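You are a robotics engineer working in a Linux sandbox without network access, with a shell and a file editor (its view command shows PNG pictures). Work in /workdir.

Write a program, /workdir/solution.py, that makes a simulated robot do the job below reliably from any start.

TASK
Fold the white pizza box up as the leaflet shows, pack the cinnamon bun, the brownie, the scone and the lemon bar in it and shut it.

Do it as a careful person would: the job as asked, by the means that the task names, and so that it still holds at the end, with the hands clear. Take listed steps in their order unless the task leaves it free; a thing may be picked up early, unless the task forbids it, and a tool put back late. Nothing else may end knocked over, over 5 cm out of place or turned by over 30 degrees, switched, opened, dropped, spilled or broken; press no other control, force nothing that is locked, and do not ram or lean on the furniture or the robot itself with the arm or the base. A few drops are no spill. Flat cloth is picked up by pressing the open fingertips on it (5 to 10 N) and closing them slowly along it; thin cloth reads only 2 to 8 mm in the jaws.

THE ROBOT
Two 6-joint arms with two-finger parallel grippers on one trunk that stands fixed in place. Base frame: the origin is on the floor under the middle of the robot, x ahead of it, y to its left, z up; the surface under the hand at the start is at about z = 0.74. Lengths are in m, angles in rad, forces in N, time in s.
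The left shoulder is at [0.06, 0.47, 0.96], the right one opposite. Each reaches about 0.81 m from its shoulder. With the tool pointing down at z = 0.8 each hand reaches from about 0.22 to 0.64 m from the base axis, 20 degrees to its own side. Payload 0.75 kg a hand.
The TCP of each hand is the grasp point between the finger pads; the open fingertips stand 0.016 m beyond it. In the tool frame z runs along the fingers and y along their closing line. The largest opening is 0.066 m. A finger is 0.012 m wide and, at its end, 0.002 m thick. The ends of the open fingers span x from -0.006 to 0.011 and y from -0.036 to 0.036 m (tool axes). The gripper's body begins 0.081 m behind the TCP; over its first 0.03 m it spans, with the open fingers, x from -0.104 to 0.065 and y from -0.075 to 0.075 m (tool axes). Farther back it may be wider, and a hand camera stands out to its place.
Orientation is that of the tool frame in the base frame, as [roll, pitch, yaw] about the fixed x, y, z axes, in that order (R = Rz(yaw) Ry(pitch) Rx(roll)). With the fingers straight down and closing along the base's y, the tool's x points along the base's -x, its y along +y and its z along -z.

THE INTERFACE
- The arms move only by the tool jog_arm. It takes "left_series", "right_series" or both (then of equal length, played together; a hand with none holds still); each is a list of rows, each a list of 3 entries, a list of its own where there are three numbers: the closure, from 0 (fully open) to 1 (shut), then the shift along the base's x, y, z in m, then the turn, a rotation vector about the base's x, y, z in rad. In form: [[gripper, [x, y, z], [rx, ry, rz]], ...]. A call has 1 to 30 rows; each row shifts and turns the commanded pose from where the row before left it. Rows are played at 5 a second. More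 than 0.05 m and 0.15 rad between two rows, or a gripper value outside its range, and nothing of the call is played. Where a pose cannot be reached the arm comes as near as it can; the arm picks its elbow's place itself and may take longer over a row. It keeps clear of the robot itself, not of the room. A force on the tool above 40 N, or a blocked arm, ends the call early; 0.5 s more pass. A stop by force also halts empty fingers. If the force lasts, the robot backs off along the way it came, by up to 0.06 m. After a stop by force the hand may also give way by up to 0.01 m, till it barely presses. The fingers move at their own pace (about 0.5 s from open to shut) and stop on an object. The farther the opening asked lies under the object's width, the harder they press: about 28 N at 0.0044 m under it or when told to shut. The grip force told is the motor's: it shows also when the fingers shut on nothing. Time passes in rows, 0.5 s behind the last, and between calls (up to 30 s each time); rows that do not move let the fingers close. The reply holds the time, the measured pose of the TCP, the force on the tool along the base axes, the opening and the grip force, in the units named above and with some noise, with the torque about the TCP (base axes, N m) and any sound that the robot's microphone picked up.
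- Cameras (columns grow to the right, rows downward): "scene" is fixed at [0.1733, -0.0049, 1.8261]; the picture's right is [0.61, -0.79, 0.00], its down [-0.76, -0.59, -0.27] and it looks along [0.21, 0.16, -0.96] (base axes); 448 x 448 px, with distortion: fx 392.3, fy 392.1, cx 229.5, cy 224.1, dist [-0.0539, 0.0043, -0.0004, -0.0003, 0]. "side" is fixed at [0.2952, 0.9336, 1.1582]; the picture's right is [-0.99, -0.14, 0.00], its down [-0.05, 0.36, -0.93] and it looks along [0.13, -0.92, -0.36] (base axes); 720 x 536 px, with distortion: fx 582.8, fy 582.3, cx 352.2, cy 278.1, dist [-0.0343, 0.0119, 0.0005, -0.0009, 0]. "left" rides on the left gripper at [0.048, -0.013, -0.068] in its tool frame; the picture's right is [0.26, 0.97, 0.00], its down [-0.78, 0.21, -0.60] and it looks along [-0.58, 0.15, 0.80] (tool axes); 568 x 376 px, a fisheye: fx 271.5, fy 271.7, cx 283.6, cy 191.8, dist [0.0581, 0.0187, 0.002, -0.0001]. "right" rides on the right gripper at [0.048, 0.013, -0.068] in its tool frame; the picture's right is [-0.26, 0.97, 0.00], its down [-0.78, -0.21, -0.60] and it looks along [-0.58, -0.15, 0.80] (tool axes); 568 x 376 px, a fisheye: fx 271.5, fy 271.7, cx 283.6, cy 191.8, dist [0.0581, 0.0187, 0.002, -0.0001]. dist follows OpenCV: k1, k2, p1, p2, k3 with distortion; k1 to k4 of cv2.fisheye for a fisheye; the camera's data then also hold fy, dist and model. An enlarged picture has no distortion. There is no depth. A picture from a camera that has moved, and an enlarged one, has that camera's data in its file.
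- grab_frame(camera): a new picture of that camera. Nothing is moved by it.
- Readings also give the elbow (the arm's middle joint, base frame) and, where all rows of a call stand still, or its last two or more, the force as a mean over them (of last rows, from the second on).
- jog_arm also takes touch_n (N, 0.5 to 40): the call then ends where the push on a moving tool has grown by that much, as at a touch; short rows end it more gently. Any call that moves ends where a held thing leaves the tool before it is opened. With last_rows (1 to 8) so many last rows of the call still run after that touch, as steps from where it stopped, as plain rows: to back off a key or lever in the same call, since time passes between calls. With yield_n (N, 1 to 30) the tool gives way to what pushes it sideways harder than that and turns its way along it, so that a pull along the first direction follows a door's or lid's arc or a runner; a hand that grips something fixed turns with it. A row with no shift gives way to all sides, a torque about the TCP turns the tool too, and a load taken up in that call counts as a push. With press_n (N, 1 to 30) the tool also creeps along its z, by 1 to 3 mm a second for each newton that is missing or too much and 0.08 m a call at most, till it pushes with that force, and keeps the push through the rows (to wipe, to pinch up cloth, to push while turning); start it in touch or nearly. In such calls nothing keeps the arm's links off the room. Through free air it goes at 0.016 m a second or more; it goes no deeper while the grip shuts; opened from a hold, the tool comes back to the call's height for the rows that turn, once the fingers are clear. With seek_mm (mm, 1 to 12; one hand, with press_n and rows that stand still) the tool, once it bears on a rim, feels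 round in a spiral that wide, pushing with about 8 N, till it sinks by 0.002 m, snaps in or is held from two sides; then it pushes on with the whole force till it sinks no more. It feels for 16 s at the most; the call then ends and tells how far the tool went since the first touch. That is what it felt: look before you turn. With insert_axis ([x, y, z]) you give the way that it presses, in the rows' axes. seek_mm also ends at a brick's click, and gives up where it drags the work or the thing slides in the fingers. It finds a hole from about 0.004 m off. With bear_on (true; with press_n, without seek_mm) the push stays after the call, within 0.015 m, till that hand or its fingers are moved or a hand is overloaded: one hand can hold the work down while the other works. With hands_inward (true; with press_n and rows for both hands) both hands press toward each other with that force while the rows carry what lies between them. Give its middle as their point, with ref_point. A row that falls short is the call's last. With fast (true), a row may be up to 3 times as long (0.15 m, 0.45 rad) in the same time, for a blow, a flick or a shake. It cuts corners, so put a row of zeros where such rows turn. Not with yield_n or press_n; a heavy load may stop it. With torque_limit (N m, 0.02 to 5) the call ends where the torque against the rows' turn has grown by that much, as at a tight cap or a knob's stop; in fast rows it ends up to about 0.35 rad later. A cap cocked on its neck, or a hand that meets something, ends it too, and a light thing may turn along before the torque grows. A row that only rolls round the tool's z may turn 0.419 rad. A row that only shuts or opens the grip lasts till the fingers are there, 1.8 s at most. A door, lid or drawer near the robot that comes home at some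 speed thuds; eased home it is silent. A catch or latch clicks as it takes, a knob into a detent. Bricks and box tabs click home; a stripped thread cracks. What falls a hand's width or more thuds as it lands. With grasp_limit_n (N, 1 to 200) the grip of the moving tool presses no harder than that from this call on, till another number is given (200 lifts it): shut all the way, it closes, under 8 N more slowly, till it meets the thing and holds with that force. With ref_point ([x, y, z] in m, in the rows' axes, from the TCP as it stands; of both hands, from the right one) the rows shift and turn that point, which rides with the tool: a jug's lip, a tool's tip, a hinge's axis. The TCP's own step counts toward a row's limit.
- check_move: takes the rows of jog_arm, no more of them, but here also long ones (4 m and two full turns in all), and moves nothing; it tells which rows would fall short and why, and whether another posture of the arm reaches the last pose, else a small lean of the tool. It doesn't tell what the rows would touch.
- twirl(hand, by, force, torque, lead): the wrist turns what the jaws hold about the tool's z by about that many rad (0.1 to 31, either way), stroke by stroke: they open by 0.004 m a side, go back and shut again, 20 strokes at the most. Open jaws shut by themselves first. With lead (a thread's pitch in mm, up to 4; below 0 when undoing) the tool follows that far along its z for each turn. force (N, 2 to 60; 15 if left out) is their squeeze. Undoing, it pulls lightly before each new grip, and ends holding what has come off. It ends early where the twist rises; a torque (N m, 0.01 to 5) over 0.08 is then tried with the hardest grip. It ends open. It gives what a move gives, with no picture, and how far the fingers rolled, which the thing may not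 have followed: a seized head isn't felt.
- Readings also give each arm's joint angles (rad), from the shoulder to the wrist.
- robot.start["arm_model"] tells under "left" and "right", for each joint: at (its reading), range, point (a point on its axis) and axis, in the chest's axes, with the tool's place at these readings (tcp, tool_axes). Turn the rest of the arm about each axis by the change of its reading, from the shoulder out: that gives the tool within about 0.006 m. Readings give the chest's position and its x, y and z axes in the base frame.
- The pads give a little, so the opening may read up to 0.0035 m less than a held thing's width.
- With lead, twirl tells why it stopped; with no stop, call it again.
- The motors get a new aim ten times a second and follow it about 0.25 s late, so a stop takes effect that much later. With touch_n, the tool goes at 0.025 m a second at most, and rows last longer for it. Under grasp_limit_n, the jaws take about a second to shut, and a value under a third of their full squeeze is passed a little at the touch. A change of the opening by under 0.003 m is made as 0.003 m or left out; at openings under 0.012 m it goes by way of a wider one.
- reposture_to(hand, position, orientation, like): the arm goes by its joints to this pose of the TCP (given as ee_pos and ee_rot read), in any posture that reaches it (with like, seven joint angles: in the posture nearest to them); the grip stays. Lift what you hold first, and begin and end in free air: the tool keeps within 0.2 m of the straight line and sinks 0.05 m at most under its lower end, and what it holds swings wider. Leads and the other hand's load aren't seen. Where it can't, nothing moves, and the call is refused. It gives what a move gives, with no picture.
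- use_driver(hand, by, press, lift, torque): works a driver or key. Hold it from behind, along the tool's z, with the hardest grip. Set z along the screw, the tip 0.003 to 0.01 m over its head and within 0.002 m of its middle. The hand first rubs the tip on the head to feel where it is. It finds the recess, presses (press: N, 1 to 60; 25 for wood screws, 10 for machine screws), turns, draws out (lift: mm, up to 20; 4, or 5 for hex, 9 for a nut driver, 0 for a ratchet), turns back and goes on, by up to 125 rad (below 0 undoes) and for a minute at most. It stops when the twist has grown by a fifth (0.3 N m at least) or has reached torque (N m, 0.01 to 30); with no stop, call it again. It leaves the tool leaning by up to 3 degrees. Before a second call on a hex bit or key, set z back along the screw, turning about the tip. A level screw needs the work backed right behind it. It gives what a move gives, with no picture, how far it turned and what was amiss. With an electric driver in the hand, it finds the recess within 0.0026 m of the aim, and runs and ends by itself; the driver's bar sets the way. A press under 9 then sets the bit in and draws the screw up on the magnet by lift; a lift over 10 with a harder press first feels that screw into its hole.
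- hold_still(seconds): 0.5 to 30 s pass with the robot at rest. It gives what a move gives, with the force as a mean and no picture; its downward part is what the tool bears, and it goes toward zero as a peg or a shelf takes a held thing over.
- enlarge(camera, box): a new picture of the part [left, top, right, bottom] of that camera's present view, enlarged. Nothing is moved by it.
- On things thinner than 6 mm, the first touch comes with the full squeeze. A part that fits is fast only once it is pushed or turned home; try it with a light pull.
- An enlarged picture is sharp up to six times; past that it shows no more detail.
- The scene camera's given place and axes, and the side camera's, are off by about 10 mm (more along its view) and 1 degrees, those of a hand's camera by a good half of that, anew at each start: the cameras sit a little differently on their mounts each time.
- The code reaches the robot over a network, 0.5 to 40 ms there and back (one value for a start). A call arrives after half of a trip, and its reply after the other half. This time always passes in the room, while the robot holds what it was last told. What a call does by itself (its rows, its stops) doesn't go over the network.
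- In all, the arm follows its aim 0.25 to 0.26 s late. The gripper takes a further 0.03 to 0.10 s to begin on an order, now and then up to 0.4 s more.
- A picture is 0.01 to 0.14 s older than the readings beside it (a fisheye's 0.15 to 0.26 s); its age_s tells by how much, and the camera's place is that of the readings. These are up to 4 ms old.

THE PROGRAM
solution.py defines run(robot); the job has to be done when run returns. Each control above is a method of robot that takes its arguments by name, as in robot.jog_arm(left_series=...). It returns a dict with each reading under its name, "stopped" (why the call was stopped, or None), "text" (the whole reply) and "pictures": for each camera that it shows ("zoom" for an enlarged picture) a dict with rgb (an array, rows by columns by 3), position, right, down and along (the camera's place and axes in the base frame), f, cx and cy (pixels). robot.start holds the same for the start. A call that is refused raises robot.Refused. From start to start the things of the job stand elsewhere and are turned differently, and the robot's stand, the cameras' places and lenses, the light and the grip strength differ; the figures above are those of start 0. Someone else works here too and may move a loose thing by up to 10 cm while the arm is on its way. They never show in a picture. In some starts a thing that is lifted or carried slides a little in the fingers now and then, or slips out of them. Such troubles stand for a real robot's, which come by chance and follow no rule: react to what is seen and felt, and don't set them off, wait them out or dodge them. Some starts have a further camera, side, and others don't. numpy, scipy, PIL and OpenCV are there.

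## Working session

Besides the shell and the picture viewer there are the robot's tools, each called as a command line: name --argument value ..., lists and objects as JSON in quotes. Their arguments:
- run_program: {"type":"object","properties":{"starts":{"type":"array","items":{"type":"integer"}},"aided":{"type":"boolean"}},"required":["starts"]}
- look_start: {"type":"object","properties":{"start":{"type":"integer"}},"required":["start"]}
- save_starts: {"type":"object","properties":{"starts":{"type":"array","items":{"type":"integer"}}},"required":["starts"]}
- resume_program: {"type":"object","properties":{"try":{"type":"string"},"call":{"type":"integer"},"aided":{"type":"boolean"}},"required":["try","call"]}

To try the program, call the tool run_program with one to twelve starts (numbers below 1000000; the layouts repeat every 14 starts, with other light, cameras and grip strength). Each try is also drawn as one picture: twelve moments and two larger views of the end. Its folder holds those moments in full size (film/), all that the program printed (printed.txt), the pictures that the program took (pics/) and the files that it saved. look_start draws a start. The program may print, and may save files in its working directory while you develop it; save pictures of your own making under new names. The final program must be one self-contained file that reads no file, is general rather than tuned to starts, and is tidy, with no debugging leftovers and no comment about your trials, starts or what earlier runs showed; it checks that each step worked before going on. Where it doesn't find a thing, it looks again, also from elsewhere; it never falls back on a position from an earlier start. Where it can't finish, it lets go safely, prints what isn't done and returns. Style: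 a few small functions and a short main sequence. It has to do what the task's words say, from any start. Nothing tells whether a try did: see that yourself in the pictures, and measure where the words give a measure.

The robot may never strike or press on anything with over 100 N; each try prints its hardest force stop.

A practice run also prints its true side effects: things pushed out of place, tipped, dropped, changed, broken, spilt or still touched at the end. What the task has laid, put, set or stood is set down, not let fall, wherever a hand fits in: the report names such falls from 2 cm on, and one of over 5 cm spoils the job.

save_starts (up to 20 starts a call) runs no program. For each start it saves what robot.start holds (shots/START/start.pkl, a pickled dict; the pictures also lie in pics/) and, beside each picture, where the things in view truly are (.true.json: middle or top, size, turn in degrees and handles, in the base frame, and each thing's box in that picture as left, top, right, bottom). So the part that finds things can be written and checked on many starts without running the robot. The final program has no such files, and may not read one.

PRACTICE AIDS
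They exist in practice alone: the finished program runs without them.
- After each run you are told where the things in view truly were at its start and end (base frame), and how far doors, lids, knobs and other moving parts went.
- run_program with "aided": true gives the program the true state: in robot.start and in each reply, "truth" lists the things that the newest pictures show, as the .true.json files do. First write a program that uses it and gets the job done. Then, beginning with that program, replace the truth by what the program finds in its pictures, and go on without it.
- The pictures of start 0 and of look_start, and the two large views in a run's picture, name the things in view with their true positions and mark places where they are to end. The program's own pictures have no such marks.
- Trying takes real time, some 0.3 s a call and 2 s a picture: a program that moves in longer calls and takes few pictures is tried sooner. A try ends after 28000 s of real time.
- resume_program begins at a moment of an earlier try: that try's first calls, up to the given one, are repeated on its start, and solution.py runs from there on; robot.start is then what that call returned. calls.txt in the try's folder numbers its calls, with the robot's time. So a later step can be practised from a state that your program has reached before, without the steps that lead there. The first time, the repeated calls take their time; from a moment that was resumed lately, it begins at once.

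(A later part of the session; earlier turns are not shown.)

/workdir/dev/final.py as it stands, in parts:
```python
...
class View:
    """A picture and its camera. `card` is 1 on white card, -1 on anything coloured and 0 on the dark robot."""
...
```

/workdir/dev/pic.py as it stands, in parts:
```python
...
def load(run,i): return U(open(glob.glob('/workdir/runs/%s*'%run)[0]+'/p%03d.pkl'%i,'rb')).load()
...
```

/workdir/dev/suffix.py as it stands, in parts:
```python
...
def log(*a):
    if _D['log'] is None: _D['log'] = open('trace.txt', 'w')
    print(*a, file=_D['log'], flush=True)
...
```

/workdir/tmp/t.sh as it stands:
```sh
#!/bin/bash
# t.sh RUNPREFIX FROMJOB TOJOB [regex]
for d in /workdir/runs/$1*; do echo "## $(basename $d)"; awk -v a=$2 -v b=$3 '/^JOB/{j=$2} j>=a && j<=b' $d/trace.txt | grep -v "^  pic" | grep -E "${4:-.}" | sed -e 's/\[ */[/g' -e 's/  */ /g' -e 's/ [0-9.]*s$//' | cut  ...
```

run_program --starts '[36,45,46,47,48,49]' --aided true

```text
start 36: the program ran to its end; ended at 979 s after 516 calls; force stops 0; side effects: none; picture: runs/067_start36/film.png
truly, at the start (base frame, m): white pizza box middle [0.35, -0.124, 0.741], turned 142.0 degrees; cinnamon bun middle [0.597, 0.025, 0.762], turned -32.0 degrees; white pizza box inside top [0.349, -0.125, 0.743], turned 142.0 degrees; brownie middle [0.522, 0.074, 0.761], turned -26.0 degrees; scone middle [0.57, 0.152, 0.763], turned -12.0 degrees; lemon bar middle [0.645, 0.104, 0.76], turned 53.0 degrees; white pizza box back wall middle [0.283, -0.208, 0.741], turned to -0.0 degrees (shut 90.0, open 0.0); white pizza box left side middle [0.43, -0.187, 0.741], turned to -0.0 degrees (shut 90.0, open 0.0); white pizza box right side middle [0.27, -0.06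, 0.741], turned to -0.0 degrees (shut 90.0, open 0.0); white pizza box left back ear middle [0.363, -0.271, 0.741], turned to 0.0 degrees (shut 90.0, open 0.0); white pizza box right back ear middle [0.204, -0.144, 0.741], turned to 0.0 degrees (shut 90.0, open 0.0); white pizza box right front ear middle [0.337, 0.024, 0.741], turned to -0.0 degrees (shut 90.0, open 0.0); white pizza box lid middle [0.22, -0.288, 0.741], turned to 0.0 degrees (shut 90.0, open 0.0); white pizza box front wall middle [0.417, -0.04, 0.741], turned to -0.0 degrees (shut 90.0, open 0.0); white pizza box left lid wing middle [0.29, -0.347, 0.741], turned to 0.0 degrees (shut 90.0, open 0.0); white pizza box right lid wing middle [0.146, -0.233, 0.741], turned to 0.0 degrees (shut 90.0, open 0.0)
truly, at the end (base frame, m): white pizza box middle [0.392, -0.013, 0.741], turned -177.0 degrees; cinnamon bun middle [0.37, -0.057, 0.755], turned -95.0 degrees; white pizza box inside top [0.392, -0.015, 0.743], turned -177.0 degrees; brownie middle [0.358, 0.008, 0.754], turned -86.0 degrees; scone middle [0.418, 0.013, 0.757], turned -82.0 degrees; lemon bar middle [0.423, -0.049, 0.753], turned 94.0 degrees; box leaflet middle [0.628, -0.461, 0.873], turned -147.0 degrees
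truly, parts that move: white pizza box back wall turns from 90 (shut) to 0 (open) degrees: -0 at the start, -1.9 to 90.5 on the way, 87.7 at the end; white pizza box left side turns from 90 (shut) to 0 (open) degrees: -0 at the start, -0 to 153.2 on the way, 89.6 at the end; white pizza box right side turns from 90 (shut) to 0 (open) degrees: -0 at the start, -0 to 152.3 on the way, 89.6 at the end; white pizza box left back ear turns from 90 (shut) to 0 (open) degrees: 0 at the start, -51.7 to 155 on the way, 89.6 at the end; white pizza box right back ear turns from 90 (shut) to 0 (open) degrees: 0 at the start, -50 to 153.6 on the way, 89.7 at the end; white pizza box right front ear turns from 90 (shut) to 0 (open) degrees: -0 at the start, -50.1 to 154.7 on the way, 89.6 at the end; white pizza box lid turns from 90 (shut) to 0 (open) degrees: 0 at the start, -2.3 to 94.3 on the way, 94.2 at the end; white pizza box front wall turns from 90 (shut) to 0 (open) degrees: -0 at the start, -0 to 91.2 on the way, 89.6 at the end
The box is folded, packed and shut.

start 45: the program ran to its end; ended at 910 s after 463 calls; force stops 0; side effects: none; picture: runs/067_start45/film.png
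truly, at the start (base frame, m): white pizza box middle [0.4, -0.003, 0.741], turned -151.0 degrees; cinnamon bun middle [0.485, 0.324, 0.762], turned 89.0 degrees; white pizza box inside top [0.401, -0.004, 0.743], turned -151.0 degrees; brownie middle [0.481, 0.235, 0.761], turned 95.0 degrees; scone middle [0.389, 0.236, 0.763], turned 109.0 degrees; lemon bar middle [0.392, 0.325, 0.76], turned 174.0 degrees; white pizza box right front ear middle [0.258, 0.041, 0.741], turned to -0.0 degrees (shut 90.0, open 0.0); white pizza box right side middle [0.311, -0.053, 0.741], turned to -0.0 degrees (shut 90.0, open 0.0); white pizza box front wall middle [0.348, 0.091, 0.741], turned to -0.0 degrees (shut 90.0, open 0.0); white pizza box wall top middle [0.333, 0.116, 0.741], turned to -0.0 degrees (shut 90.0, open 0.0); white pizza box inner wall middle [0.319, 0.141, 0.741], turned to -0.0 degrees (shut 90.0, open 0.0); white pizza box right back ear middle [0.363, -0.146, 0.741], turned to 0.0 degrees (shut 90.0, open 0.0); white pizza box left front ear middle [0.436, 0.141, 0.741], turned to -0.0 degrees (shut 90.0, open 0.0); white pizza box back wall middle [0.453, -0.096, 0.741], turned to -0.0 degrees (shut 90.0, open 0.0); white pizza box left side middle [0.489, 0.047, 0.741], turned to -0.0 degrees (shut 90.0, open 0.0); white pizza box left back ear middle [0.541, -0.046, 0.741], turned to 0.0 degrees (shut 90.0, open 0.0)
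truly, at the end (base frame, m): white pizza box middle [0.387, 0.024, 0.741], turned -179.0 degrees; cinnamon bun middle [0.36, -0.021, 0.755], turned 18.0 degrees; white pizza box inside top [0.387, 0.022, 0.743], turned -179.0 degrees; brownie middle [0.353, 0.051, 0.754], turned 3.0 degrees; scone middle [0.415, 0.05, 0.757], turned 54.0 degrees; lemon bar middle [0.422, -0.013, 0.753], turned 91.0 degrees; bun board middle [0.437, 0.28, 0.745], turned -91.0 degrees
truly, parts that move: white pizza box right front ear turns from 90 (shut) to 0 (open) degrees: -0 at the start, -57 to 156.2 on the way, 89.6 at the end; white pizza box right side turns from 90 (shut) to 0 (open) degrees: -0 at the start, -0 to 154.3 on the way, 89.6 at the end; white pizza box front wall turns from 90 (shut) to 0 (open) degrees: -0 at the start, -0 to 91.4 on the way, 89.5 at the end; white pizza box wall top turns from 90 (shut) to 0 (open) degrees: -0 at the start, -0.2 to 97.4 on the way, 84.4 at the end; white pizza box inner wall turns from 90 (shut) to 0 (open) degrees: -0 at the start, -0 to 110.4 on the way, 96 at the end; white pizza box right back ear turns from 90 (shut) to 0 (open) degrees: 0 at the start, -57 to 153.4 on the way, 89.7 at the end; white pizza box left front ear turns from 90 (shut) to 0 (open) degrees: -0 at the start, -40.4 to 156.9 on the way, 89.6 at the end; white pizza box back wall turns from 90 (shut) to 0 (open) degrees: -0 at the start, -1.8 to 90.5 on the way, 87.7 at the end
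The box is folded, packed and shut.

start 46: the program ran to its end; ended at 941 s after 473 calls; force stops 0; side effects: none; picture: runs/067_start46/film.png
truly, at the start (base frame, m): white pizza box middle [0.369, -0.051, 0.741], turned -174.0 degrees; cinnamon bun middle [0.473, 0.325, 0.762], turned 91.0 degrees; white pizza box inside top [0.369, -0.053, 0.743], turned -174.0 degrees; brownie middle [0.473, 0.236, 0.761], turned 97.0 degrees; scone middle [0.381, 0.233, 0.763], turned 111.0 degrees; lemon bar middle [0.38, 0.322, 0.76], turned 176.0 degrees; white pizza box right front ear middle [0.256, 0.044, 0.741], turned to -0.0 degrees (shut 90.0, open 0.0); white pizza box right side middle [0.268, -0.063, 0.741], turned to -0.0 degrees (shut 90.0, open 0.0); white pizza box front wall middle [0.357, 0.055, 0.741], turned to -0.0 degrees (shut 90.0, open 0.0); white pizza box wall top middle [0.354, 0.084, 0.741], turned to -0.0 degrees (shut 90.0, open 0.0); white pizza box inner wall middle [0.351, 0.112, 0.741], turned to 0.0 degrees (shut 90.0, open 0.0); bun board middle [0.427, 0.279, 0.745], turned -89.0 degrees; white pizza box left front ear middle [0.459, 0.067, 0.741], turned to -0.0 degrees (shut 90.0, open 0.0); white pizza box right back ear middle [0.28, -0.169, 0.741], turned to 0.0 degrees (shut 90.0, open 0.0); white pizza box left side middle [0.471, -0.04, 0.741], turned to -0.0 degrees (shut 90.0, open 0.0); white pizza box back wall middle [0.381, -0.158, 0.741], turned to -0.0 degrees (shut 90.0, open 0.0)
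truly, at the end (base frame, m): white pizza box middle [0.383, 0.021, 0.741], turned 180.0 degrees; cinnamon bun middle [0.355, -0.024, 0.755], turned 16.0 degrees; white pizza box inside top [0.383, 0.019, 0.743], turned 180.0 degrees; brownie middle [0.349, 0.043, 0.754], turned 3.0 degrees; scone middle [0.41, 0.046, 0.757], turned 59.0 degrees; lemon bar middle [0.416, -0.018, 0.753], turned 90.0 degrees; bun board middle [0.427, 0.279, 0.745], turned -89.0 degrees
truly, parts that move: white pizza box right front ear turns from 90 (shut) to 0 (open) degrees: -0 at the start, -39.4 to 158 on the way, 89.6 at the end; white pizza box right side turns from 90 (shut) to 0 (open) degrees: -0 at the start, -0 to 149.5 on the way, 89.6 at the end; white pizza box front wall turns from 90 (shut) to 0 (open) degrees: -0 at the start, -0 to 91.6 on the way, 89.6 at the end; white pizza box wall top turns from 90 (shut) to 0 (open) degrees: -0 at the start, -0.1 to 97.7 on the way, 81.1 at the end; white pizza box inner wall turns from 90 (shut) to 0 (open) degrees: 0 at the start, 0 to 110.7 on the way, 99.3 at the end; white pizza box left front ear turns from 90 (shut) to 0 (open) degrees: -0 at the start, -43.8 to 155.7 on the way, 89.6 at the end; white pizza box right back ear turns from 90 (shut) to 0 (open) degrees: 0 at the start, -39.3 to 156.4 on the way, 89.7 at the end; white pizza box left side turns from 90 (shut) to 0 (open) degrees: -0 at the start, -0 to 150.9 on the way, 89.6 at the end
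Could not crease the near wing yet.
The box is folded, packed and shut.

start 47: the program ran to its end; ended at 818 s after 422 calls; force stops 1, the hardest at 50 N; side effects: cinnamon bun was dropped, not set down; cinnamon bun was let fall 7 cm into its place; picture: runs/067_start47/film.png
truly, at the start (base frame, m): white pizza box middle [0.471, -0.064, 0.741], turned -162.0 degrees; cinnamon bun middle [0.458, 0.333, 0.762], turned 99.0 degrees; white pizza box inside top [0.471, -0.066, 0.743], turned -162.0 degrees; brownie middle [0.47, 0.245, 0.761], turned 105.0 degrees; scone middle [0.379, 0.229, 0.763], turned 119.0 degrees; lemon bar middle [0.366, 0.317, 0.76], turned -176.0 degrees; white pizza box right front ear middle [0.34, 0.006, 0.741], turned to -0.0 degrees (shut 90.0, open 0.0); white pizza box right side middle [0.374, -0.096, 0.741], turned to -0.0 degrees (shut 90.0, open 0.0); bun board middle [0.419, 0.281, 0.745], turned -81.0 degrees; white pizza box front wall middle [0.437, 0.038, 0.741], turned to -0.0 degrees (shut 90.0, open 0.0); white pizza box wall top middle [0.428, 0.065, 0.741], turned to -0.0 degrees (shut 90.0, open 0.0); white pizza box inner wall middle [0.419, 0.092, 0.741], turned to 0.0 degrees (shut 90.0, open 0.0); white pizza box right back ear middle [0.408, -0.198, 0.741], turned to 0.0 degrees (shut 90.0, open 0.0); white pizza box left front ear middle [0.534, 0.07, 0.741], turned to -0.0 degrees (shut 90.0, open 0.0); white pizza box back wall middle [0.505, -0.166, 0.741], turned to -0.0 degrees (shut 90.0, open 0.0); white pizza box left side middle [0.568, -0.032, 0.741], turned to -0.0 degrees (shut 90.0, open 0.0)
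truly, at the end (base frame, m): white pizza box middle [0.384, 0.018, 0.741], turned 180.0 degrees; cinnamon bun middle [0.36, -0.035, 0.755], turned 14.0 degrees; white pizza box inside top [0.384, 0.016, 0.743], turned 180.0 degrees; brownie middle [0.47, 0.245, 0.761], turned 105.0 degrees; scone middle [0.379, 0.229, 0.763], turned 119.0 degrees; lemon bar middle [0.366, 0.317, 0.76], turned -176.0 degrees; white pizza box lid flap middle [0.384, -0.207, 0.903], turned to 56.0 degrees (shut 90.0, open 0.0); white pizza box right lid wing middle [0.313, -0.145, 0.844], turned to 92.5 degrees (shut 90.0, open 0.0); bun board middle [0.419, 0.281, 0.745], turned -81.0 degrees; white pizza box lid middle [0.384, -0.157, 0.828], turned to 6.1 degrees (shut 90.0, open 0.0); white pizza box left lid wing middle [0.454, -0.145, 0.844], turned to 95.0 degrees (shut 90.0, open 0.0)
truly, parts that move: white pizza box right front ear turns from 90 (shut) to 0 (open) degrees: -0 at the start, -55.3 to 156 on the way, 89.6 at the end; white pizza box right side turns from 90 (shut) to 0 (open) degrees: -0 at the start, -0 to 153.8 on the way, 90.4 at the end; white pizza box front wall turns from 90 (shut) to 0 (open) degrees: -0 at the start, -0 to 91.7 on the way, 89.5 at the end; white pizza box wall top turns from 90 (shut) to 0 (open) degrees: -0 at the start, -0.1 to 97.6 on the way, 82.1 at the end; white pizza box inner wall turns from 90 (shut) to 0 (open) degrees: 0 at the start, 0 to 107.3 on the way, 97 at the end; white pizza box right back ear turns from 90 (shut) to 0 (open) degrees: 0 at the start, -55.3 to 153.3 on the way, 86.7 at the end; white pizza box left front ear turns from 90 (shut) to 0 (open) degrees: -0 at the start, -31.9 to 156 on the way, 89.6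 at the end; white pizza box back wall turns from 90 (shut) to 0 (open) degrees: -0 at the start, -2 to 40.3 on the way, 39.2 at the end
Could not slide the blank into reach: stopped in row 4 (left hand): the force on the tool passed its limit at 50 N (the readings are from after the stop); the commanded pose is now the measured one.
Could not pack the cinnamon bun: the box does not look as it should.
Could not pack the cinnamon bun: the box does not look as it should.
Could not pack the cinnamon bun: the box does not look as it should.
Not done: pack the cinnamon bun; pack the lemon bar; pack the brownie; pack the scone; shut the lid

start 48: the program ran to its end; ended at 988 s after 502 calls; force stops 0; side effects: none; picture: runs/067_start48/film.png
truly, at the start (base frame, m): white pizza box middle [0.449, -0.088, 0.741], turned 157.0 degrees; cinnamon bun middle [0.328, 0.352, 0.762], turned -176.0 degrees; white pizza box inside top [0.448, -0.09, 0.743], turned 157.0 degrees; brownie middle [0.417, 0.355, 0.761], turned -170.0 degrees; scone middle [0.424, 0.264, 0.763], turned -156.0 degrees; lemon bar middle [0.335, 0.259, 0.76], turned -91.0 degrees; white pizza box right side middle [0.355, -0.048, 0.741], turned to -0.0 degrees (shut 90.0, open 0.0); white pizza box right back ear middle [0.313, -0.147, 0.741], turned to 0.0 degrees (shut 90.0, open 0.0); white pizza box right front ear middle [0.397, 0.05, 0.741], turned to -0.0 degrees (shut 90.0, open 0.0); white pizza box back wall middle [0.407, -0.187, 0.741], turned to -0.0 degrees (shut 90.0, open 0.0); white pizza box front wall middle [0.491, 0.01, 0.741], turned to -0.0 degrees (shut 90.0, open 0.0); white pizza box wall top middle [0.503, 0.037, 0.741], turned to -0.0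 degrees (shut 90.0, open 0.0); white pizza box right lid wing middle [0.281, -0.248, 0.741], turned to 0.0 degrees (shut 90.0, open 0.0); bun board middle [0.376, 0.308, 0.745], turned 4.0 degrees; white pizza box inner wall middle [0.514, 0.063, 0.741], turned to 0.0 degrees (shut 90.0, open 0.0); white pizza box left side middle [0.543, -0.129, 0.741], turned to -0.0 degrees (shut 90.0, open 0.0)
truly, at the end (base frame, m): white pizza box middle [0.385, 0.025, 0.741], turned -180.0 degrees; cinnamon bun middle [0.36, -0.022, 0.755], turned 105.0 degrees; white pizza box inside top [0.385, 0.024, 0.743], turned -180.0 degrees; brownie middle [0.352, 0.052, 0.754], turned 93.0 degrees; scone middle [0.414, 0.053, 0.757], turned 143.0 degrees; lemon bar middle [0.418, -0.017, 0.753], turned -89.0 degrees; bun board middle [0.376, 0.308, 0.745], turned 4.0 degrees
truly, parts that move: white pizza box right side turns from 90 (shut) to 0 (open) degrees: -0 at the start, -0 to 155.2 on the way, 90 at the end; white pizza box right back ear turns from 90 (shut) to 0 (open) degrees: 0 at the start, -59.9 to 153.5 on the way, 89.5 at the end; white pizza box right front ear turns from 90 (shut) to 0 (open) degrees: -0 at the start, -59.9 to 156.4 on the way, 89.6 at the end; white pizza box back wall turns from 90 (shut) to 0 (open) degrees: -0 at the start, -1.9 to 90.5 on the way, 87.7 at the end; white pizza box front wall turns from 90 (shut) to 0 (open) degrees: -0 at the start, -0 to 91.9 on the way, 89.5 at the end; white pizza box wall top turns from 90 (shut) to 0 (open) degrees: -0 at the start, -0.2 to 97.4 on the way, 82.8 at the end; white pizza box right lid wing turns from 90 (shut) to 0 (open) degrees: 0 at the start, 0 to 156.7 on the way, 92.1 at the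 end; white pizza box inner wall turns from 90 (shut) to 0 (open) degrees: 0 at the start, 0 to 110.1 on the way, 96.4 at the end
Could not crease the near wing yet.
The box is folded, packed and shut.

start 49: the program ran to its end; ended at 929 s after 467 calls; force stops 0; side effects: none; picture: runs/067_start49/film.png
truly, at the start (base frame, m): white pizza box middle [0.447, -0.067, 0.741], turned 160.0 degrees; cinnamon bun middle [0.484, 0.341, 0.762], turned 87.0 degrees; white pizza box inside top [0.446, -0.068, 0.743], turned 160.0 degrees; brownie middle [0.478, 0.252, 0.761], turned 93.0 degrees; scone middle [0.386, 0.256, 0.763], turned 107.0 degrees; lemon bar middle [0.391, 0.344, 0.76], turned 172.0 degrees; white pizza box right side middle [0.351, -0.032, 0.741], turned to -0.0 degrees (shut 90.0, open 0.0); white pizza box right front ear middle [0.388, 0.069, 0.741], turned to -0.0 degrees (shut 90.0, open 0.0); bun board middle [0.435, 0.298, 0.745], turned -93.0 degrees; white pizza box right back ear middle [0.314, -0.132, 0.741], turned to 0.0 degrees (shut 90.0, open 0.0); white pizza box front wall middle [0.484, 0.034, 0.741], turned to -0.0 degrees (shut 90.0, open 0.0); white pizza box back wall middle [0.41, -0.168, 0.741], turned to -0.0 degrees (shut 90.0, open 0.0); white pizza box wall top middle [0.494, 0.061, 0.741], turned to -0.0 degrees (shut 90.0, open 0.0); white pizza box right lid wing middle [0.287, -0.235, 0.741], turned to 0.0 degrees (shut 90.0, open 0.0); white pizza box inner wall middle [0.504, 0.088, 0.741], turned to 0.0 degrees (shut 90.0, open 0.0); towel middle [0.618, 0.485, 0.756], its own corners [[0.672, 0.586, 0.745], [0.535, 0.564, 0.742], [0.542, 0.367, 0.743], [0.694, 0.416, 0.741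]], 26% lying open
truly, at the end (base frame, m): white pizza box middle [0.382, 0.021, 0.741], turned -179.0 degrees; cinnamon bun middle [0.358, -0.023, 0.755], turned 16.0 degrees; white pizza box inside top [0.382, 0.019, 0.743], turned -179.0 degrees; brownie middle [0.35, 0.048, 0.754], turned 1.0 degrees; scone middle [0.409, 0.048, 0.757], turned 51.0 degrees; lemon bar middle [0.417, -0.016, 0.753], turned 92.0 degrees; bun board middle [0.435, 0.298, 0.745], turned -93.0 degrees
truly, parts that move: white pizza box right side turns from 90 (shut) to 0 (open) degrees: -0 at the start, -0 to 153.8 on the way, 89.6 at the end; white pizza box right front ear turns from 90 (shut) to 0 (open) degrees: -0 at the start, -55.4 to 156.4 on the way, 89.6 at the end; white pizza box right back ear turns from 90 (shut) to 0 (open) degrees: 0 at the start, -55.4 to 156.9 on the way, 89.5 at the end; white pizza box front wall turns from 90 (shut) to 0 (open) degrees: -0 at the start, -0 to 91.7 on the way, 89.5 at the end; white pizza box back wall turns from 90 (shut) to 0 (open) degrees: -0 at the start, -1.8 to 90.5 on the way, 87.7 at the end; white pizza box wall top turns from 90 (shut) to 0 (open) degrees: -0 at the start, -0.1 to 97.6 on the way, 88.5 at the end; white pizza box right lid wing turns from 90 (shut) to 0 (open) degrees: 0 at the start, 0 to 158.6 on the way, 92.9 at the end; white pizza box inner wall turns from 90 (shut) to 0 (open) degrees: 0 at the start, 0 to 109.6 on the way, 91.9 at the end
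The box is folded, packed and shut.
```

```bash
cd /workdir; tmp/t.sh 067_start47 1 1 | head -40; tmp/t.sh 067_start47 18 23
```

```text
## 067_start47
JOB 1 slide the blank into reach call 4
c5 6s survey:787 | l e[-1 0 1] F[0 1 1] o65.9 | r e[-1 1 2] F[-1 0 3] o65.9
c6 7s reposture:546 | l e[-1 0 -1] F[1 0 -2] o65.9
c7 8s reposture:546 | r e[0 1 0] F[0 -1 -2] o65.9
 L3 [460.6 -38.7 17.8] moved [0.3 -0.4 0. ] mis 0.01 err [-10.4 25.3 -0.2]
 food cinnamon bun 0.58 [363.5 254.5 750. ] 0 err [-94.5 -78.5] yaw 99.0 tilt 0
 food lemon bar 0.75 [359. 343. 750.] 5 err [-7. 26.] yaw -176.0 tilt 0
 food brownie 0.84 [462.5 271. 750. ] 15 err [-7.5 26. ] yaw 105.0 tilt 0
 food scone 0.95 [371. 254.5 750. ] 0 err [-8. 25.5] yaw 119.0 tilt 0
c11 12s slide:883 | l e[-1 1 1] F[2 -4 -1] o50.0 | r e[-1 2 4] F[8 3 0] o45.9
 L6 [460.8 -38.6 17.8] moved [0.2 0.1 -0. ] mis 0.01 err [-10.2 25.4 -0.2]
c13 14s slide:885 | l e[-1 2 -2] F[0 1 -2] o50.0 | r e[-1 1 1] F[0 1 -2] o45.9
c14 15s slide:887 | l e[-3 6 -3] F[4 -10 -23] o49.1 | r e[-4 -2 1] F[6 3 -19] o45.9
c15 16s slide:887 | l e[-3 6 0] F[9 -15 -28] o48.6 | r e[-4 -1 0] F[6 2 -10] o45.9
c16 17s slide:895 | l e[7 86 0] F[-2 1 0] o50.0 | r e[57 83 4] F[6 6 -3] o45.9
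 >> stopped in row 4 (left hand): the force on the tool passed its limit at 50 N (the readings are from after the stop); the commanded pose is now the measured one
c17 19s slide:895 | l e[7 86 0] F[-2 1 1] o50.0 | r e[56 84 5] F[6 5 -2] o45.9
 !! Failed('stopped in row 4 (left hand): the force on the tool passed its limit at 50 N (the readings are from after the stop); the commanded pose is now the measured on
c18 21s let_go:1402 | r e[-2 0 -6] F[0 1 3] o59.9
c19 24s let_go:1403 | r e[-3 1 -6] F[-1 -1 -2] o59.9
c20 25s reposture:546 | r e[-4 1 -6] F[3 -1 3] o59.9
c21 28s let_go:1402 | l e[-1 0 0] F[0 1 3] o64.0
c22 30s let_go:1403 | l e[-2 1 -3] F[-2 1 -1] o64.0
c23 31s reposture:546 | l e[-2 0 -3] F[1 0 3] o64.0
c24 32s survey:787 | l e[0 0 2] F[2 1 2] o64.0 | r e[-1 -2 1] F[1 0 3] o59.9
c25 33s reposture:546 | l e[0 0 0] F[0 0 -2] o64.0
c26 33s reposture:546 | r e[0 0 -1] F[0 2 -2] o59.9
 L7 [424. -112.1 10. ] moved [20. 19.9 10. ] mis 0.48 err [-39. -37.1 -9. ]
 L9 [452.1 -49.5 18.2] moved [3.1 -2.5 -1.8] mis 0.01 err [-10.9 25.5 -0.8]
 food cinnamon bun 0.87 [448.5 358.2 750. ] 0 err [-9.5 25.2] yaw 99.0 tilt 0
 food lemon bar 0.78 [360. 344.8 750. ] 5 err [-6. 27.8] yaw -176.0 tilt 0
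 food brownie 0.83 [462. 271.2 750. ] 15 err [-8. 26.2] yaw 105.0 tilt 0
 food scone 0.95 [370.5 254.8 750. ] 0 err [-8.5 25.8] yaw 119.0 tilt 0
c32 39s slide:883 | l e[1 -1 1] F[2 -3 -1] o50.0 | r e[-1 -1 0] F[8 3 1] o45.9
 L12 [452.1 -49.2 18.2] moved [-0.1 0.3 0. ] mis 0.02 err [-10.9 25.8 -0.8]
c34 41s slide:885 | l e[-1 3 0] F[-1 0 -2] o50.0 | r e[-1 0 0] F[-2 -1 -3] o45.9
c35 42s slide:887 | l e[-2 6 0] F[4 -10 -26] o49.4 | r e[-4 -2 0] F[6 3 -20] o45.9
c36 45s slide:895 | l e[6 6 2] F[-1 -2 -20] o50.0 | r e[1 -1 0] F[0 2 -6] o46.2
c37 46s slide:896 | l e[5 1 2] F[0 -1 3] o50.0 | r e[2 1 3] F[-1 1 2] o45.9
## 067_start47
JOB 18 stand the lid up call 361
c362 727s stand_lid:1271 | r e[-3 2 0] F[-1 0 -2] o0.0
c363 728s stand_lid:1272 | l e[0 3 0] F[-4 4 -3] o8.4 | r e[-1 1 4] F[-3 1 3] o0.0
c364 730s stand_lid:1273 | r e[-3 -2 -2] F[0 0 -3] o0.0
c365 731s stand_lid:1275 | l e[1 3 0] F[5 -7 -10] o8.4 | r e[-2 -2 1] F[-3 1 3] o0.0
c366 732s stand_lid:1275 | l e[2 2 0] F[5 -6 -10] o8.4 | r e[-2 -1 2] F[-3 1 4] o0.0
c367 732s stand_lid:1275 | l e[2 2 1] F[6 -6 -9] o8.4 | r e[-1 -1 2] F[-3 1 4] o0.0
c368 736s stand_lid:1276 | r e[1 -2 0] F[4 4 -1] o0.0
c369 739s stand_lid:1277 | l e[2 2 0] F[4 -5 -10] o8.4 | r e[1 -1 0] F[3 4 0] o0.0
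c370 743s stand_lid:1278 | r e[0 0 2] F[1 0 3] o0.0
c371 748s stand_lid:1279 | r e[-1 -3 3] F[0 1 2] o0.0
c372 749s reposture:546 | r e[-1 -1 -1] F[-1 0 -3] o0.0
 L81 [393.1 -61.9 -5.7] moved [-0.2 1.9 -0. ] mis 0.05 err [2.1 0.1 0.3] back=41/40
JOB 19 pack the cinnamon bun call 373
 L82 [393. -61.7 -5.7] moved [-0.1 0.2 0. ] mis 0.05 err [2. 0.3 0.3] back=41/40
c375 754s drag_to:1140 | l e[-1 -2 -1] F[-4 5 4] o8.4
c376 755s drag_to:1142 | l e[-1 -2 1] F[2 -1 -13] o8.4
 L83 [386.7 17.6 -0. ] moved [-3.3 -2.4 -0. ] mis 0.01 err [2.7 -0.4 -0. ]
c378 757s leave_at:1150 | l e[2 0 1] F[-1 0 3] o30.2
c379 762s leave_at:1151 | l e[0 -2 0] F[-2 2 -1] o30.2
c380 763s reposture:546 | l e[-1 -1 -1] F[0 1 -1] o30.2
 L84 [386. 18.7 -0. ] moved [-0.7 1.1 0. ] mis 0.01 err [2. 0.7 -0. ] back=40/?
 food cinnamon bun 0.87 [459.2 333.4 750. ] 0 err [1.2 0.4] yaw 99.0 tilt 0
 food cinnamon bun 0.86 [459.2 333.4 750. ] 0 err [1.2 0.4] yaw 99.0 tilt 0
c383 767s pack:1327 | l e[2 1 1] F[4 -2 -1] o65.9
c384 768s pack:1328 | l e[-2 1 -2] F[-1 0 -2] o65.9
c385 769s pack:1329 | l e[-2 0 -2] F[0 0 -2] o65.9 | r e[-1 1 -2] F[0 1 -1] o0.0
 food cinnamon bun 0.80 [460.2 333.4 750. ] 0 err [2.2 0.4] yaw 99.0 tilt 0
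c387 770s pack:1334 | l e[-2 0 -3] F[0 1 -1] o65.9
c388 775s pack:1335 | l e[-3 0 -4] F[-1 0 -1] o42.9
c389 778s carry:1321 | l e[-2 -1 1] F[4 -6 0] o42.9
 L87 [405.4 -0.2 9.3] moved [19.3 -18.9 9.3] mis 0.52 err [21.4 -18.2 9.3]
 L89 [405.4 -1.2 9.2] moved [19.3 -19.9 9.2] mis 0.52 err [21.4 -19.2 9.2]
 !! Failed('the box does not look as it should')
c393 782s let_go:1402 | r e[2 -1 -2] F[2 -1 4] o14.0
c394 784s let_go:1403 | r e[-1 -1 1] F[-2 0 -2] o14.0
c395 784s reposture:546 | r e[-1 0 -2] F[0 0 0] o14.0
c396 787s let_go:1402 | l e[-3 -2 2] F[-1 0 2] o56.7
c397 790s let_go:1403 | l e[0 -2 1] F[-2 2 -2] o56.7
c398 791s reposture:546 | l e[-1 -1 -1] F[1 2 -2] o56.7
 L90 [383.8 9.1 9.2] moved [-2.2 -9.6 9.2] mis 0.51 err [-0.2 -8.9 9.2] back=0/?
 L92 [382.5 11.5 9.2] moved [-3.5 -7.2 9.2] mis 0.50 err [-1.5 -6.5 9.2] back=3/?
 !! Failed('the box does not look as it should')
c402 795s let_go:1402 | r e[1 0 -1] F[2 1 4] o28.1
c403 796s let_go:1403 | r e[-1 -1 2] F[-2 -2 -2] o28.1
c404 797s reposture:546 | r e[-1 -1 -1] F[0 1 -2] o28.1
c405 799s let_go:1402 | l e[1 0 -2] F[1 -1 3] o65.9
c406 800s let_go:1403 | l e[-2 0 1] F[-3 1 -2] o65.9
c407 801s reposture:546 | l e[-1 0 -1] F[-1 0 -2] o65.9
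 L93 [383.7 11. 9.3] moved [-2.4 -7.7 9.3] mis 0.50 err [-0.3 -7. 9.3] back=4/?
 L95 [378.1 10.1 9.3] moved [-7.9 -8.6 9.3] mis 0.50 err [-5.9 -7.9 9.3] back=2/?
 !! Failed('the box does not look as it should')
c411 806s let_go:1402 | r e[2 0 -2] F[2 1 3] o42.1
c412 807s let_go:1403 | r e[-2 0 1] F[-3 -1 -3] o42.1
c413 807s reposture:546 | r e[-1 1 -1] F[0 -1 -2] o42.1
c414 809s let_go:1402 | l e[2 1 -2] F[2 -2 3] o65.9
c415 810s let_go:1403 | l e[-2 -1 0] F[-2 2 -2] o65.9
c416 811s reposture:546 | l e[-1 -1 -2] F[1 0 -1] o65.9
c417 813s let_go:1402 | r e[1 -1 -2] F[2 1 4] o55.9
c418 814s let_go:1403 | r e[-1 -1 2] F[-2 -1 -2] o55.9
c419 815s reposture:546 | r e[-1 0 -1] F[-1 0 -1] o55.9
c420 816s let_go:1402 | l e[1 -2 -1] F[2 -2 4] o65.9
c421 817s let_go:1403 | l e[-2 -1 1] F[-2 0 -2] o65.9
c422 818s reposture:546 | l e[-1 -1 -2] F[0 1 0] o65.9
```

```bash
cd /workdir && tmp/t.sh 067_start46 17 17; tmp/t.sh 067_start48 17 17; for d in runs/067*; do echo $d; grep -c "slide:.*" $d/trace.txt; grep -E "^  L" $d/trace.txt | sed -e 's/.*mis \([0-9.]*\).*/\1/' | sort -r | head -8 | tr '\n' ' '; echo; done
```

```text
## 067_start46
JOB 17 crease the near wing call 326
c327 664s crease_wing:1239 | r e[2 1 0] F[4 3 -1] o60.0
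 L71 [407.6 -69.6 -7.1] moved [0. -0.4 0.2] mis 0.12 err [-4.4 -0.6 -0.1]
c329 666s crease_wing:1242 | r e[-2 -1 -2] F[-1 -2 -2] o60.0
c330 668s crease_wing:1243 | r e[-2 1 -1] F[4 3 -2] o2.0
c331 671s crease_wing:1244 | r e[-2 1 -3] F[7 1 -8] o2.0
 L72 [407. -69.9 -7.4] moved [-0.6 -0.3 -0.2] mis 0.08 err [-4. 0.1 -0.4]
c333 674s crease_wing:1246 | r e[-3 -4 -3] F[-2 -2 2] o26.4
 L73 [411.3 -70. -4.2] moved [4.3 -0.1 3.1] mis 0.09 err [-3.7 -1. -0.2] NW=138/101
c335 676s crease_wing:1248 | r e[-4 -5 -4] F[-2 -2 1] o29.9
c336 683s crease_wing:1249 | l e[2 0 -3] F[-1 0 -6] o9.0 | r e[-4 -4 -4] F[-2 -2 2] o29.6
c337 685s crease_wing:1250 | r e[2 1 2] F[0 1 3] o45.5
c338 690s crease_wing:1251 | r e[0 -1 0] F[-2 -1 -2] o45.5
c339 691s reposture:546 | r e[-1 -1 -1] F[0 0 0] o45.5
 L74 [415.2 -68.2 -2.9] moved [3.9 1.8 1.3] mis 0.06 err [-3.8 -0.2 0.1] back=7/8 NW=70/?
 !! not yet
c341 698s crease_wing:1239 | r e[1 0 0] F[3 2 0] o60.6
 L75 [414.7 -68.8 -3. ] moved [-0.5 -0.6 -0.1] mis 0.11 err [-4.3 -0.8 -0. ]
c343 700s crease_wing:1242 | r e[-2 -1 -2] F[-1 0 -2] o60.6
c344 702s crease_wing:1243 | r e[-3 1 -2] F[5 2 -1] o2.0
c345 704s crease_wing:1244 | r e[-1 -2 -1] F[8 3 -10] o2.0
 L76 [414.2 -68.8 -3.6] moved [-0.5 0. -0.5] mis 0.08 err [-3.8 -0.8 -0.6] FW=102/96
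c347 707s crease_wing:1246 | r e[-3 -3 -2] F[-2 -3 -2] o26.4
 L77 [413.8 -68.7 -3.6] moved [-0.4 0.1 -0. ] mis 0.12 err [-4.2 -0.7 -0.6] FW=102/91
c349 708s crease_wing:1248 | r e[-2 -3 -2] F[-2 -2 -1] o31.0
c350 715s crease_wing:1249 | l e[1 -1 -4] F[1 -1 -5] o8.4 | r e[-3 -3 -2] F[-2 -2 0] o30.7
c351 718s crease_wing:1250 | r e[1 1 2] F[0 1 3] o44.9
c352 723s crease_wing:1251 | r e[-1 0 1] F[-3 -1 -3] o44.9
c353 724s reposture:546 | r e[-1 1 -1] F[1 -2 -2] o44.9
 L78 [414. -68.4 -3.5] moved [0.2 0.4 0.1] mis 0.11 err [-4. -0.4 -0.5] back=1/0 NW=91/?
## 067_start48
JOB 17 crease the near wing call 358
c359 728s crease_wing:1239 | r e[2 2 1] F[1 2 -1] o60.1
 L79 [393.8 -55. -7.2] moved [0.1 -0.1 0.1] mis 0.05 err [2.8 -3. -1.2]
c361 730s crease_wing:1242 | r e[-2 -2 -3] F[-1 0 -2] o60.1
c362 732s crease_wing:1243 | r e[0 3 -1] F[3 2 -1] o1.8
c363 734s crease_wing:1244 | r e[0 3 -2] F[4 1 -9] o1.8
 L80 [394. -55.3 -7.2] moved [0.3 -0.3 -0. ] mis 0.05 err [3. -3.3 -0.2]
c365 737s crease_wing:1246 | r e[-3 -4 -3] F[-2 -3 0] o26.9
 L81 [398. -55.6 -4.5] moved [3.9 -0.3 2.7] mis 0.06 err [3. -3.6 -0.5] NW=138/101
c367 739s crease_wing:1248 | r e[-6 -4 -4] F[0 -2 1] o30.2
c368 746s crease_wing:1249 | l e[2 -1 -1] F[1 0 -8] o8.8 | r e[-5 -4 -3] F[0 -1 1] o30.1
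c369 748s crease_wing:1250 | r e[1 3 2] F[0 0 4] o45.1
c370 753s crease_wing:1251 | r e[-2 -1 -1] F[-1 -2 -1] o45.1
c371 754s reposture:546 | r e[-2 -1 -3] F[1 0 0] o45.1
 L82 [403.6 -54. -2.6] moved [5.6 1.5 1.9] mis 0.06 err [3.6 -3. -0.6] back=7/7 NW=72/?
 !! not yet
c373 761s crease_wing:1239 | r e[0 1 0] F[2 3 0] o60.1
 L83 [402.9 -54.3 -3. ] moved [-0.7 -0.3 -0.4] mis 0.06 err [2.9 -3.3 -1. ]
c375 762s crease_wing:1242 | r e[-2 -2 -2] F[-2 0 -2] o60.1
c376 764s crease_wing:1243 | r e[-4 2 -1] F[5 2 0] o1.8
c377 766s crease_wing:1244 | r e[-1 -2 -2] F[8 5 -12] o2.0
 L84 [401.2 -54.8 -3.3] moved [-1.8 -0.5 -0.3] mis 0.06 err [3.2 -3.8 -0.3]
c379 770s crease_wing:1246 | r e[-4 -3 -2] F[-1 -3 -2] o26.5
 L85 [401. -54.2 -3.3] moved [-0.1 0.6 0.1] mis 0.08 err [3. -3.2 -0.3] FW=96/90
c381 771s crease_wing:1248 | r e[-3 -3 -2] F[0 -3 -1] o30.9
c382 778s crease_wing:1249 | l e[2 -2 0] F[0 0 -7] o8.4 | r e[-3 -3 -2] F[-2 -1 0] o30.8
c383 780s crease_wing:1250 | r e[3 1 4] F[0 0 3] o44.9
c384 786s crease_wing:1251 | r e[-2 0 1] F[-2 -2 -1] o44.9
c385 786s reposture:546 | r e[-1 1 -1] F[0 -2 -1] o44.9
 L86 [401.1 -53.9 -3.3] moved [0.1 0.2 -0. ] mis 0.09 err [3.1 -2.9 -0.3] back=1/0 NW=92/?
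runs/067_start36
53
0.46 0.45 0.42 0.42 0.36 0.29 0.29 0.27 
runs/067_start45
26
0.26 0.24 0.23 0.22 0.21 0.21 0.20 0.19 
runs/067_start46
26
0.41 0.41 0.38 0.38 0.37 0.30 0.28 0.22 
runs/067_start47
27
0.52 0.52 0.51 0.50 0.50 0.50 0.48 0.33 
runs/067_start48
38
0.43 0.42 0.40 0.36 0.36 0.34 0.33 0.33 
runs/067_start49
26
0.32 0.32 0.31 0.29 0.28 0.27 0.27 0.25 
```

```bash
cd /workdir && cat dev/pic.py; python3 - <<'EOF'
import cv2, numpy as np
d='runs/067_start47/'
ims=[cv2.imread(d+'z%03d.png'%k) for k in (84,87,90)]
ims=[cv2.resize(i,(520,520)) for i in ims]
cv2.imwrite('tmp/m.png',np.hstack(ims))
EOF
```

```text
"""pic.py RUN:idx ... -> tmp/m.png raw pictures (zoomed) with overlay plans below"""
import sys,pickle,glob,cv2,numpy as np
sys.path.append('/workdir/dev'); import final as S
class U(pickle.Unpickler):
    def persistent_load(s,n): return getattr(S,n)
def load(run,i): return U(open(glob.glob('/workdir/runs/%s*'%run)[0]+'/p%03d.pkl'%i,'rb')).load()
if __name__=='__main__':
    ims=[]
    for a in sys.argv[2:]:
        run,i=a.split(':'); d=load(run,int(i)); W=int(sys.argv[1])
        z=glob.glob('/workdir/runs/%s*/z%03d.png'%(run,int(i)))
        im=cv2.imread(z[0]) if z else np.ascontiguousarray(np.asarray(d['p']['rgb'])[...,::-1])
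        im=cv2.resize(im,(W,W),interpolation=cv2.INTER_CUBIC); cv2.putText(im,a,(5,18),0,0.55,(0,255,255),1); ims.append(im)
    n=max(1,1300//W); ims+=[ims[0]*0]*(-len(ims)%n if len(ims)>n else 0)
    cv2.imwrite('/workdir/tmp/m.png',np.vstack([np.hstack(ims[k:k+n]) for k in range(0,len(ims),n)]))
```

View /workdir/tmp/m.png

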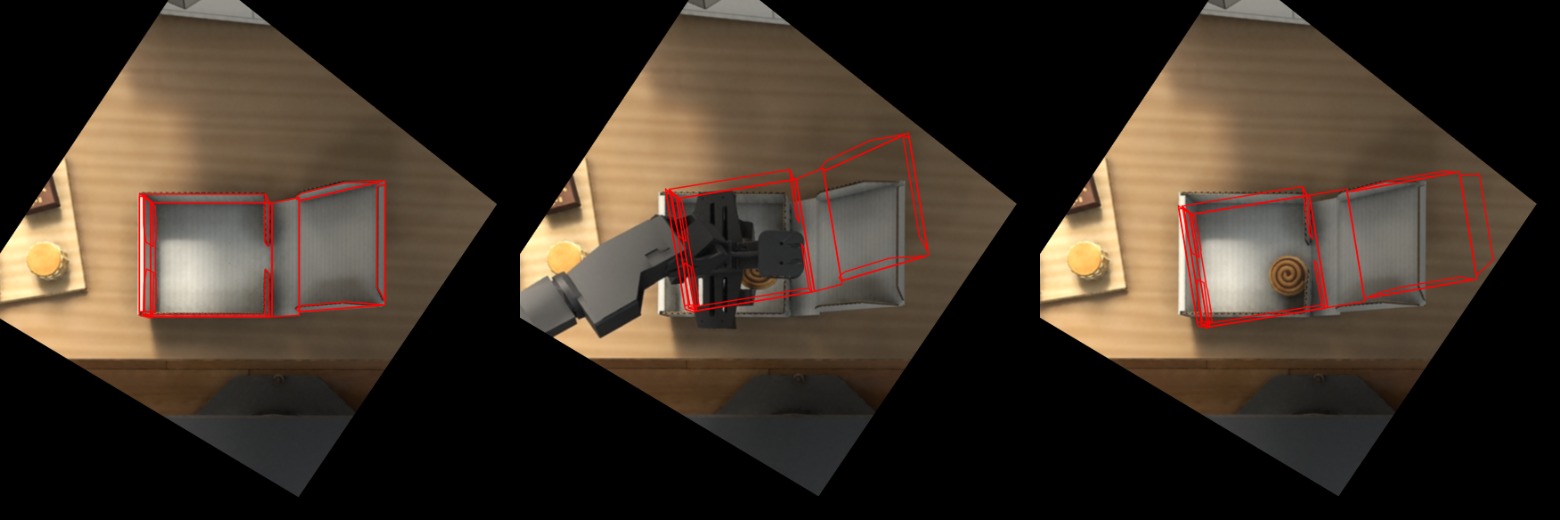

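```bash
cd /workdir && cat > tmp/cls.py <<'EOF'
import sys; sys.path.append('dev')
import numpy as np, cv2, pic, final as S
out=[]
for a in sys.argv[1:]:
    run,i=a.split(':'); d=pic.load(run,int(i)); v=S.View(d['p'])
    rgb=np.asarray(d['p']['rgb']); blue=v.rgb[...,2]; w=np.log(v.rgb[...,0]/blue)
    white=np.percentile(w[blue>np.percentile(blue,93)],60)
    print(a,rgb.shape,'white %.2f'%white,'wood %.2f'%np.median(w-v.warmth),np.histogram(w,np.arange(-.3,1.3,.1))[0]*100//w.size)
    c=np.dstack([np.clip(v.card,0,1)*255,np.clip(v.card,0,1)*255,np.abs(v.card)*255]).astype('u1')
    ww=cv2.applyColorMap(np.clip((w+.2)*200,0,255).astype('u1'),cv2.COLORMAP_JET)
    out.append(np.vstack([cv2.resize(x,(330,330)) for x in (np.ascontiguousarray(rgb[...,::-1]),ww,c)]))
cv2.imwrite('tmp/m.png',np.hstack(out))
EOF
python3 tmp/cls.py 067_start47:1 067_start47:84 067_start47:87 067_start47:90
```

```text
067_start47:1 (448, 448, 3) white 0.00 wood 0.50 [ 0  0 20 29  7  1  3 15 12  3  2  1  0  0  0]
067_start47:84 (448, 448, 3) white 0.15 wood 0.52 [ 0  0  5 17  8  0  1 37 19  2  1  3  1  0  0]
067_start47:87 (448, 448, 3) white 0.52 wood 0.89 [ 0  0  7 21  8  1  1 35 15  1  2  3  1  0  0]
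067_start47:90 (448, 448, 3) white 0.34 wood 0.84 [ 0  0  5 16  8  1  1 36 19  2  2  3  1  0  0]
```

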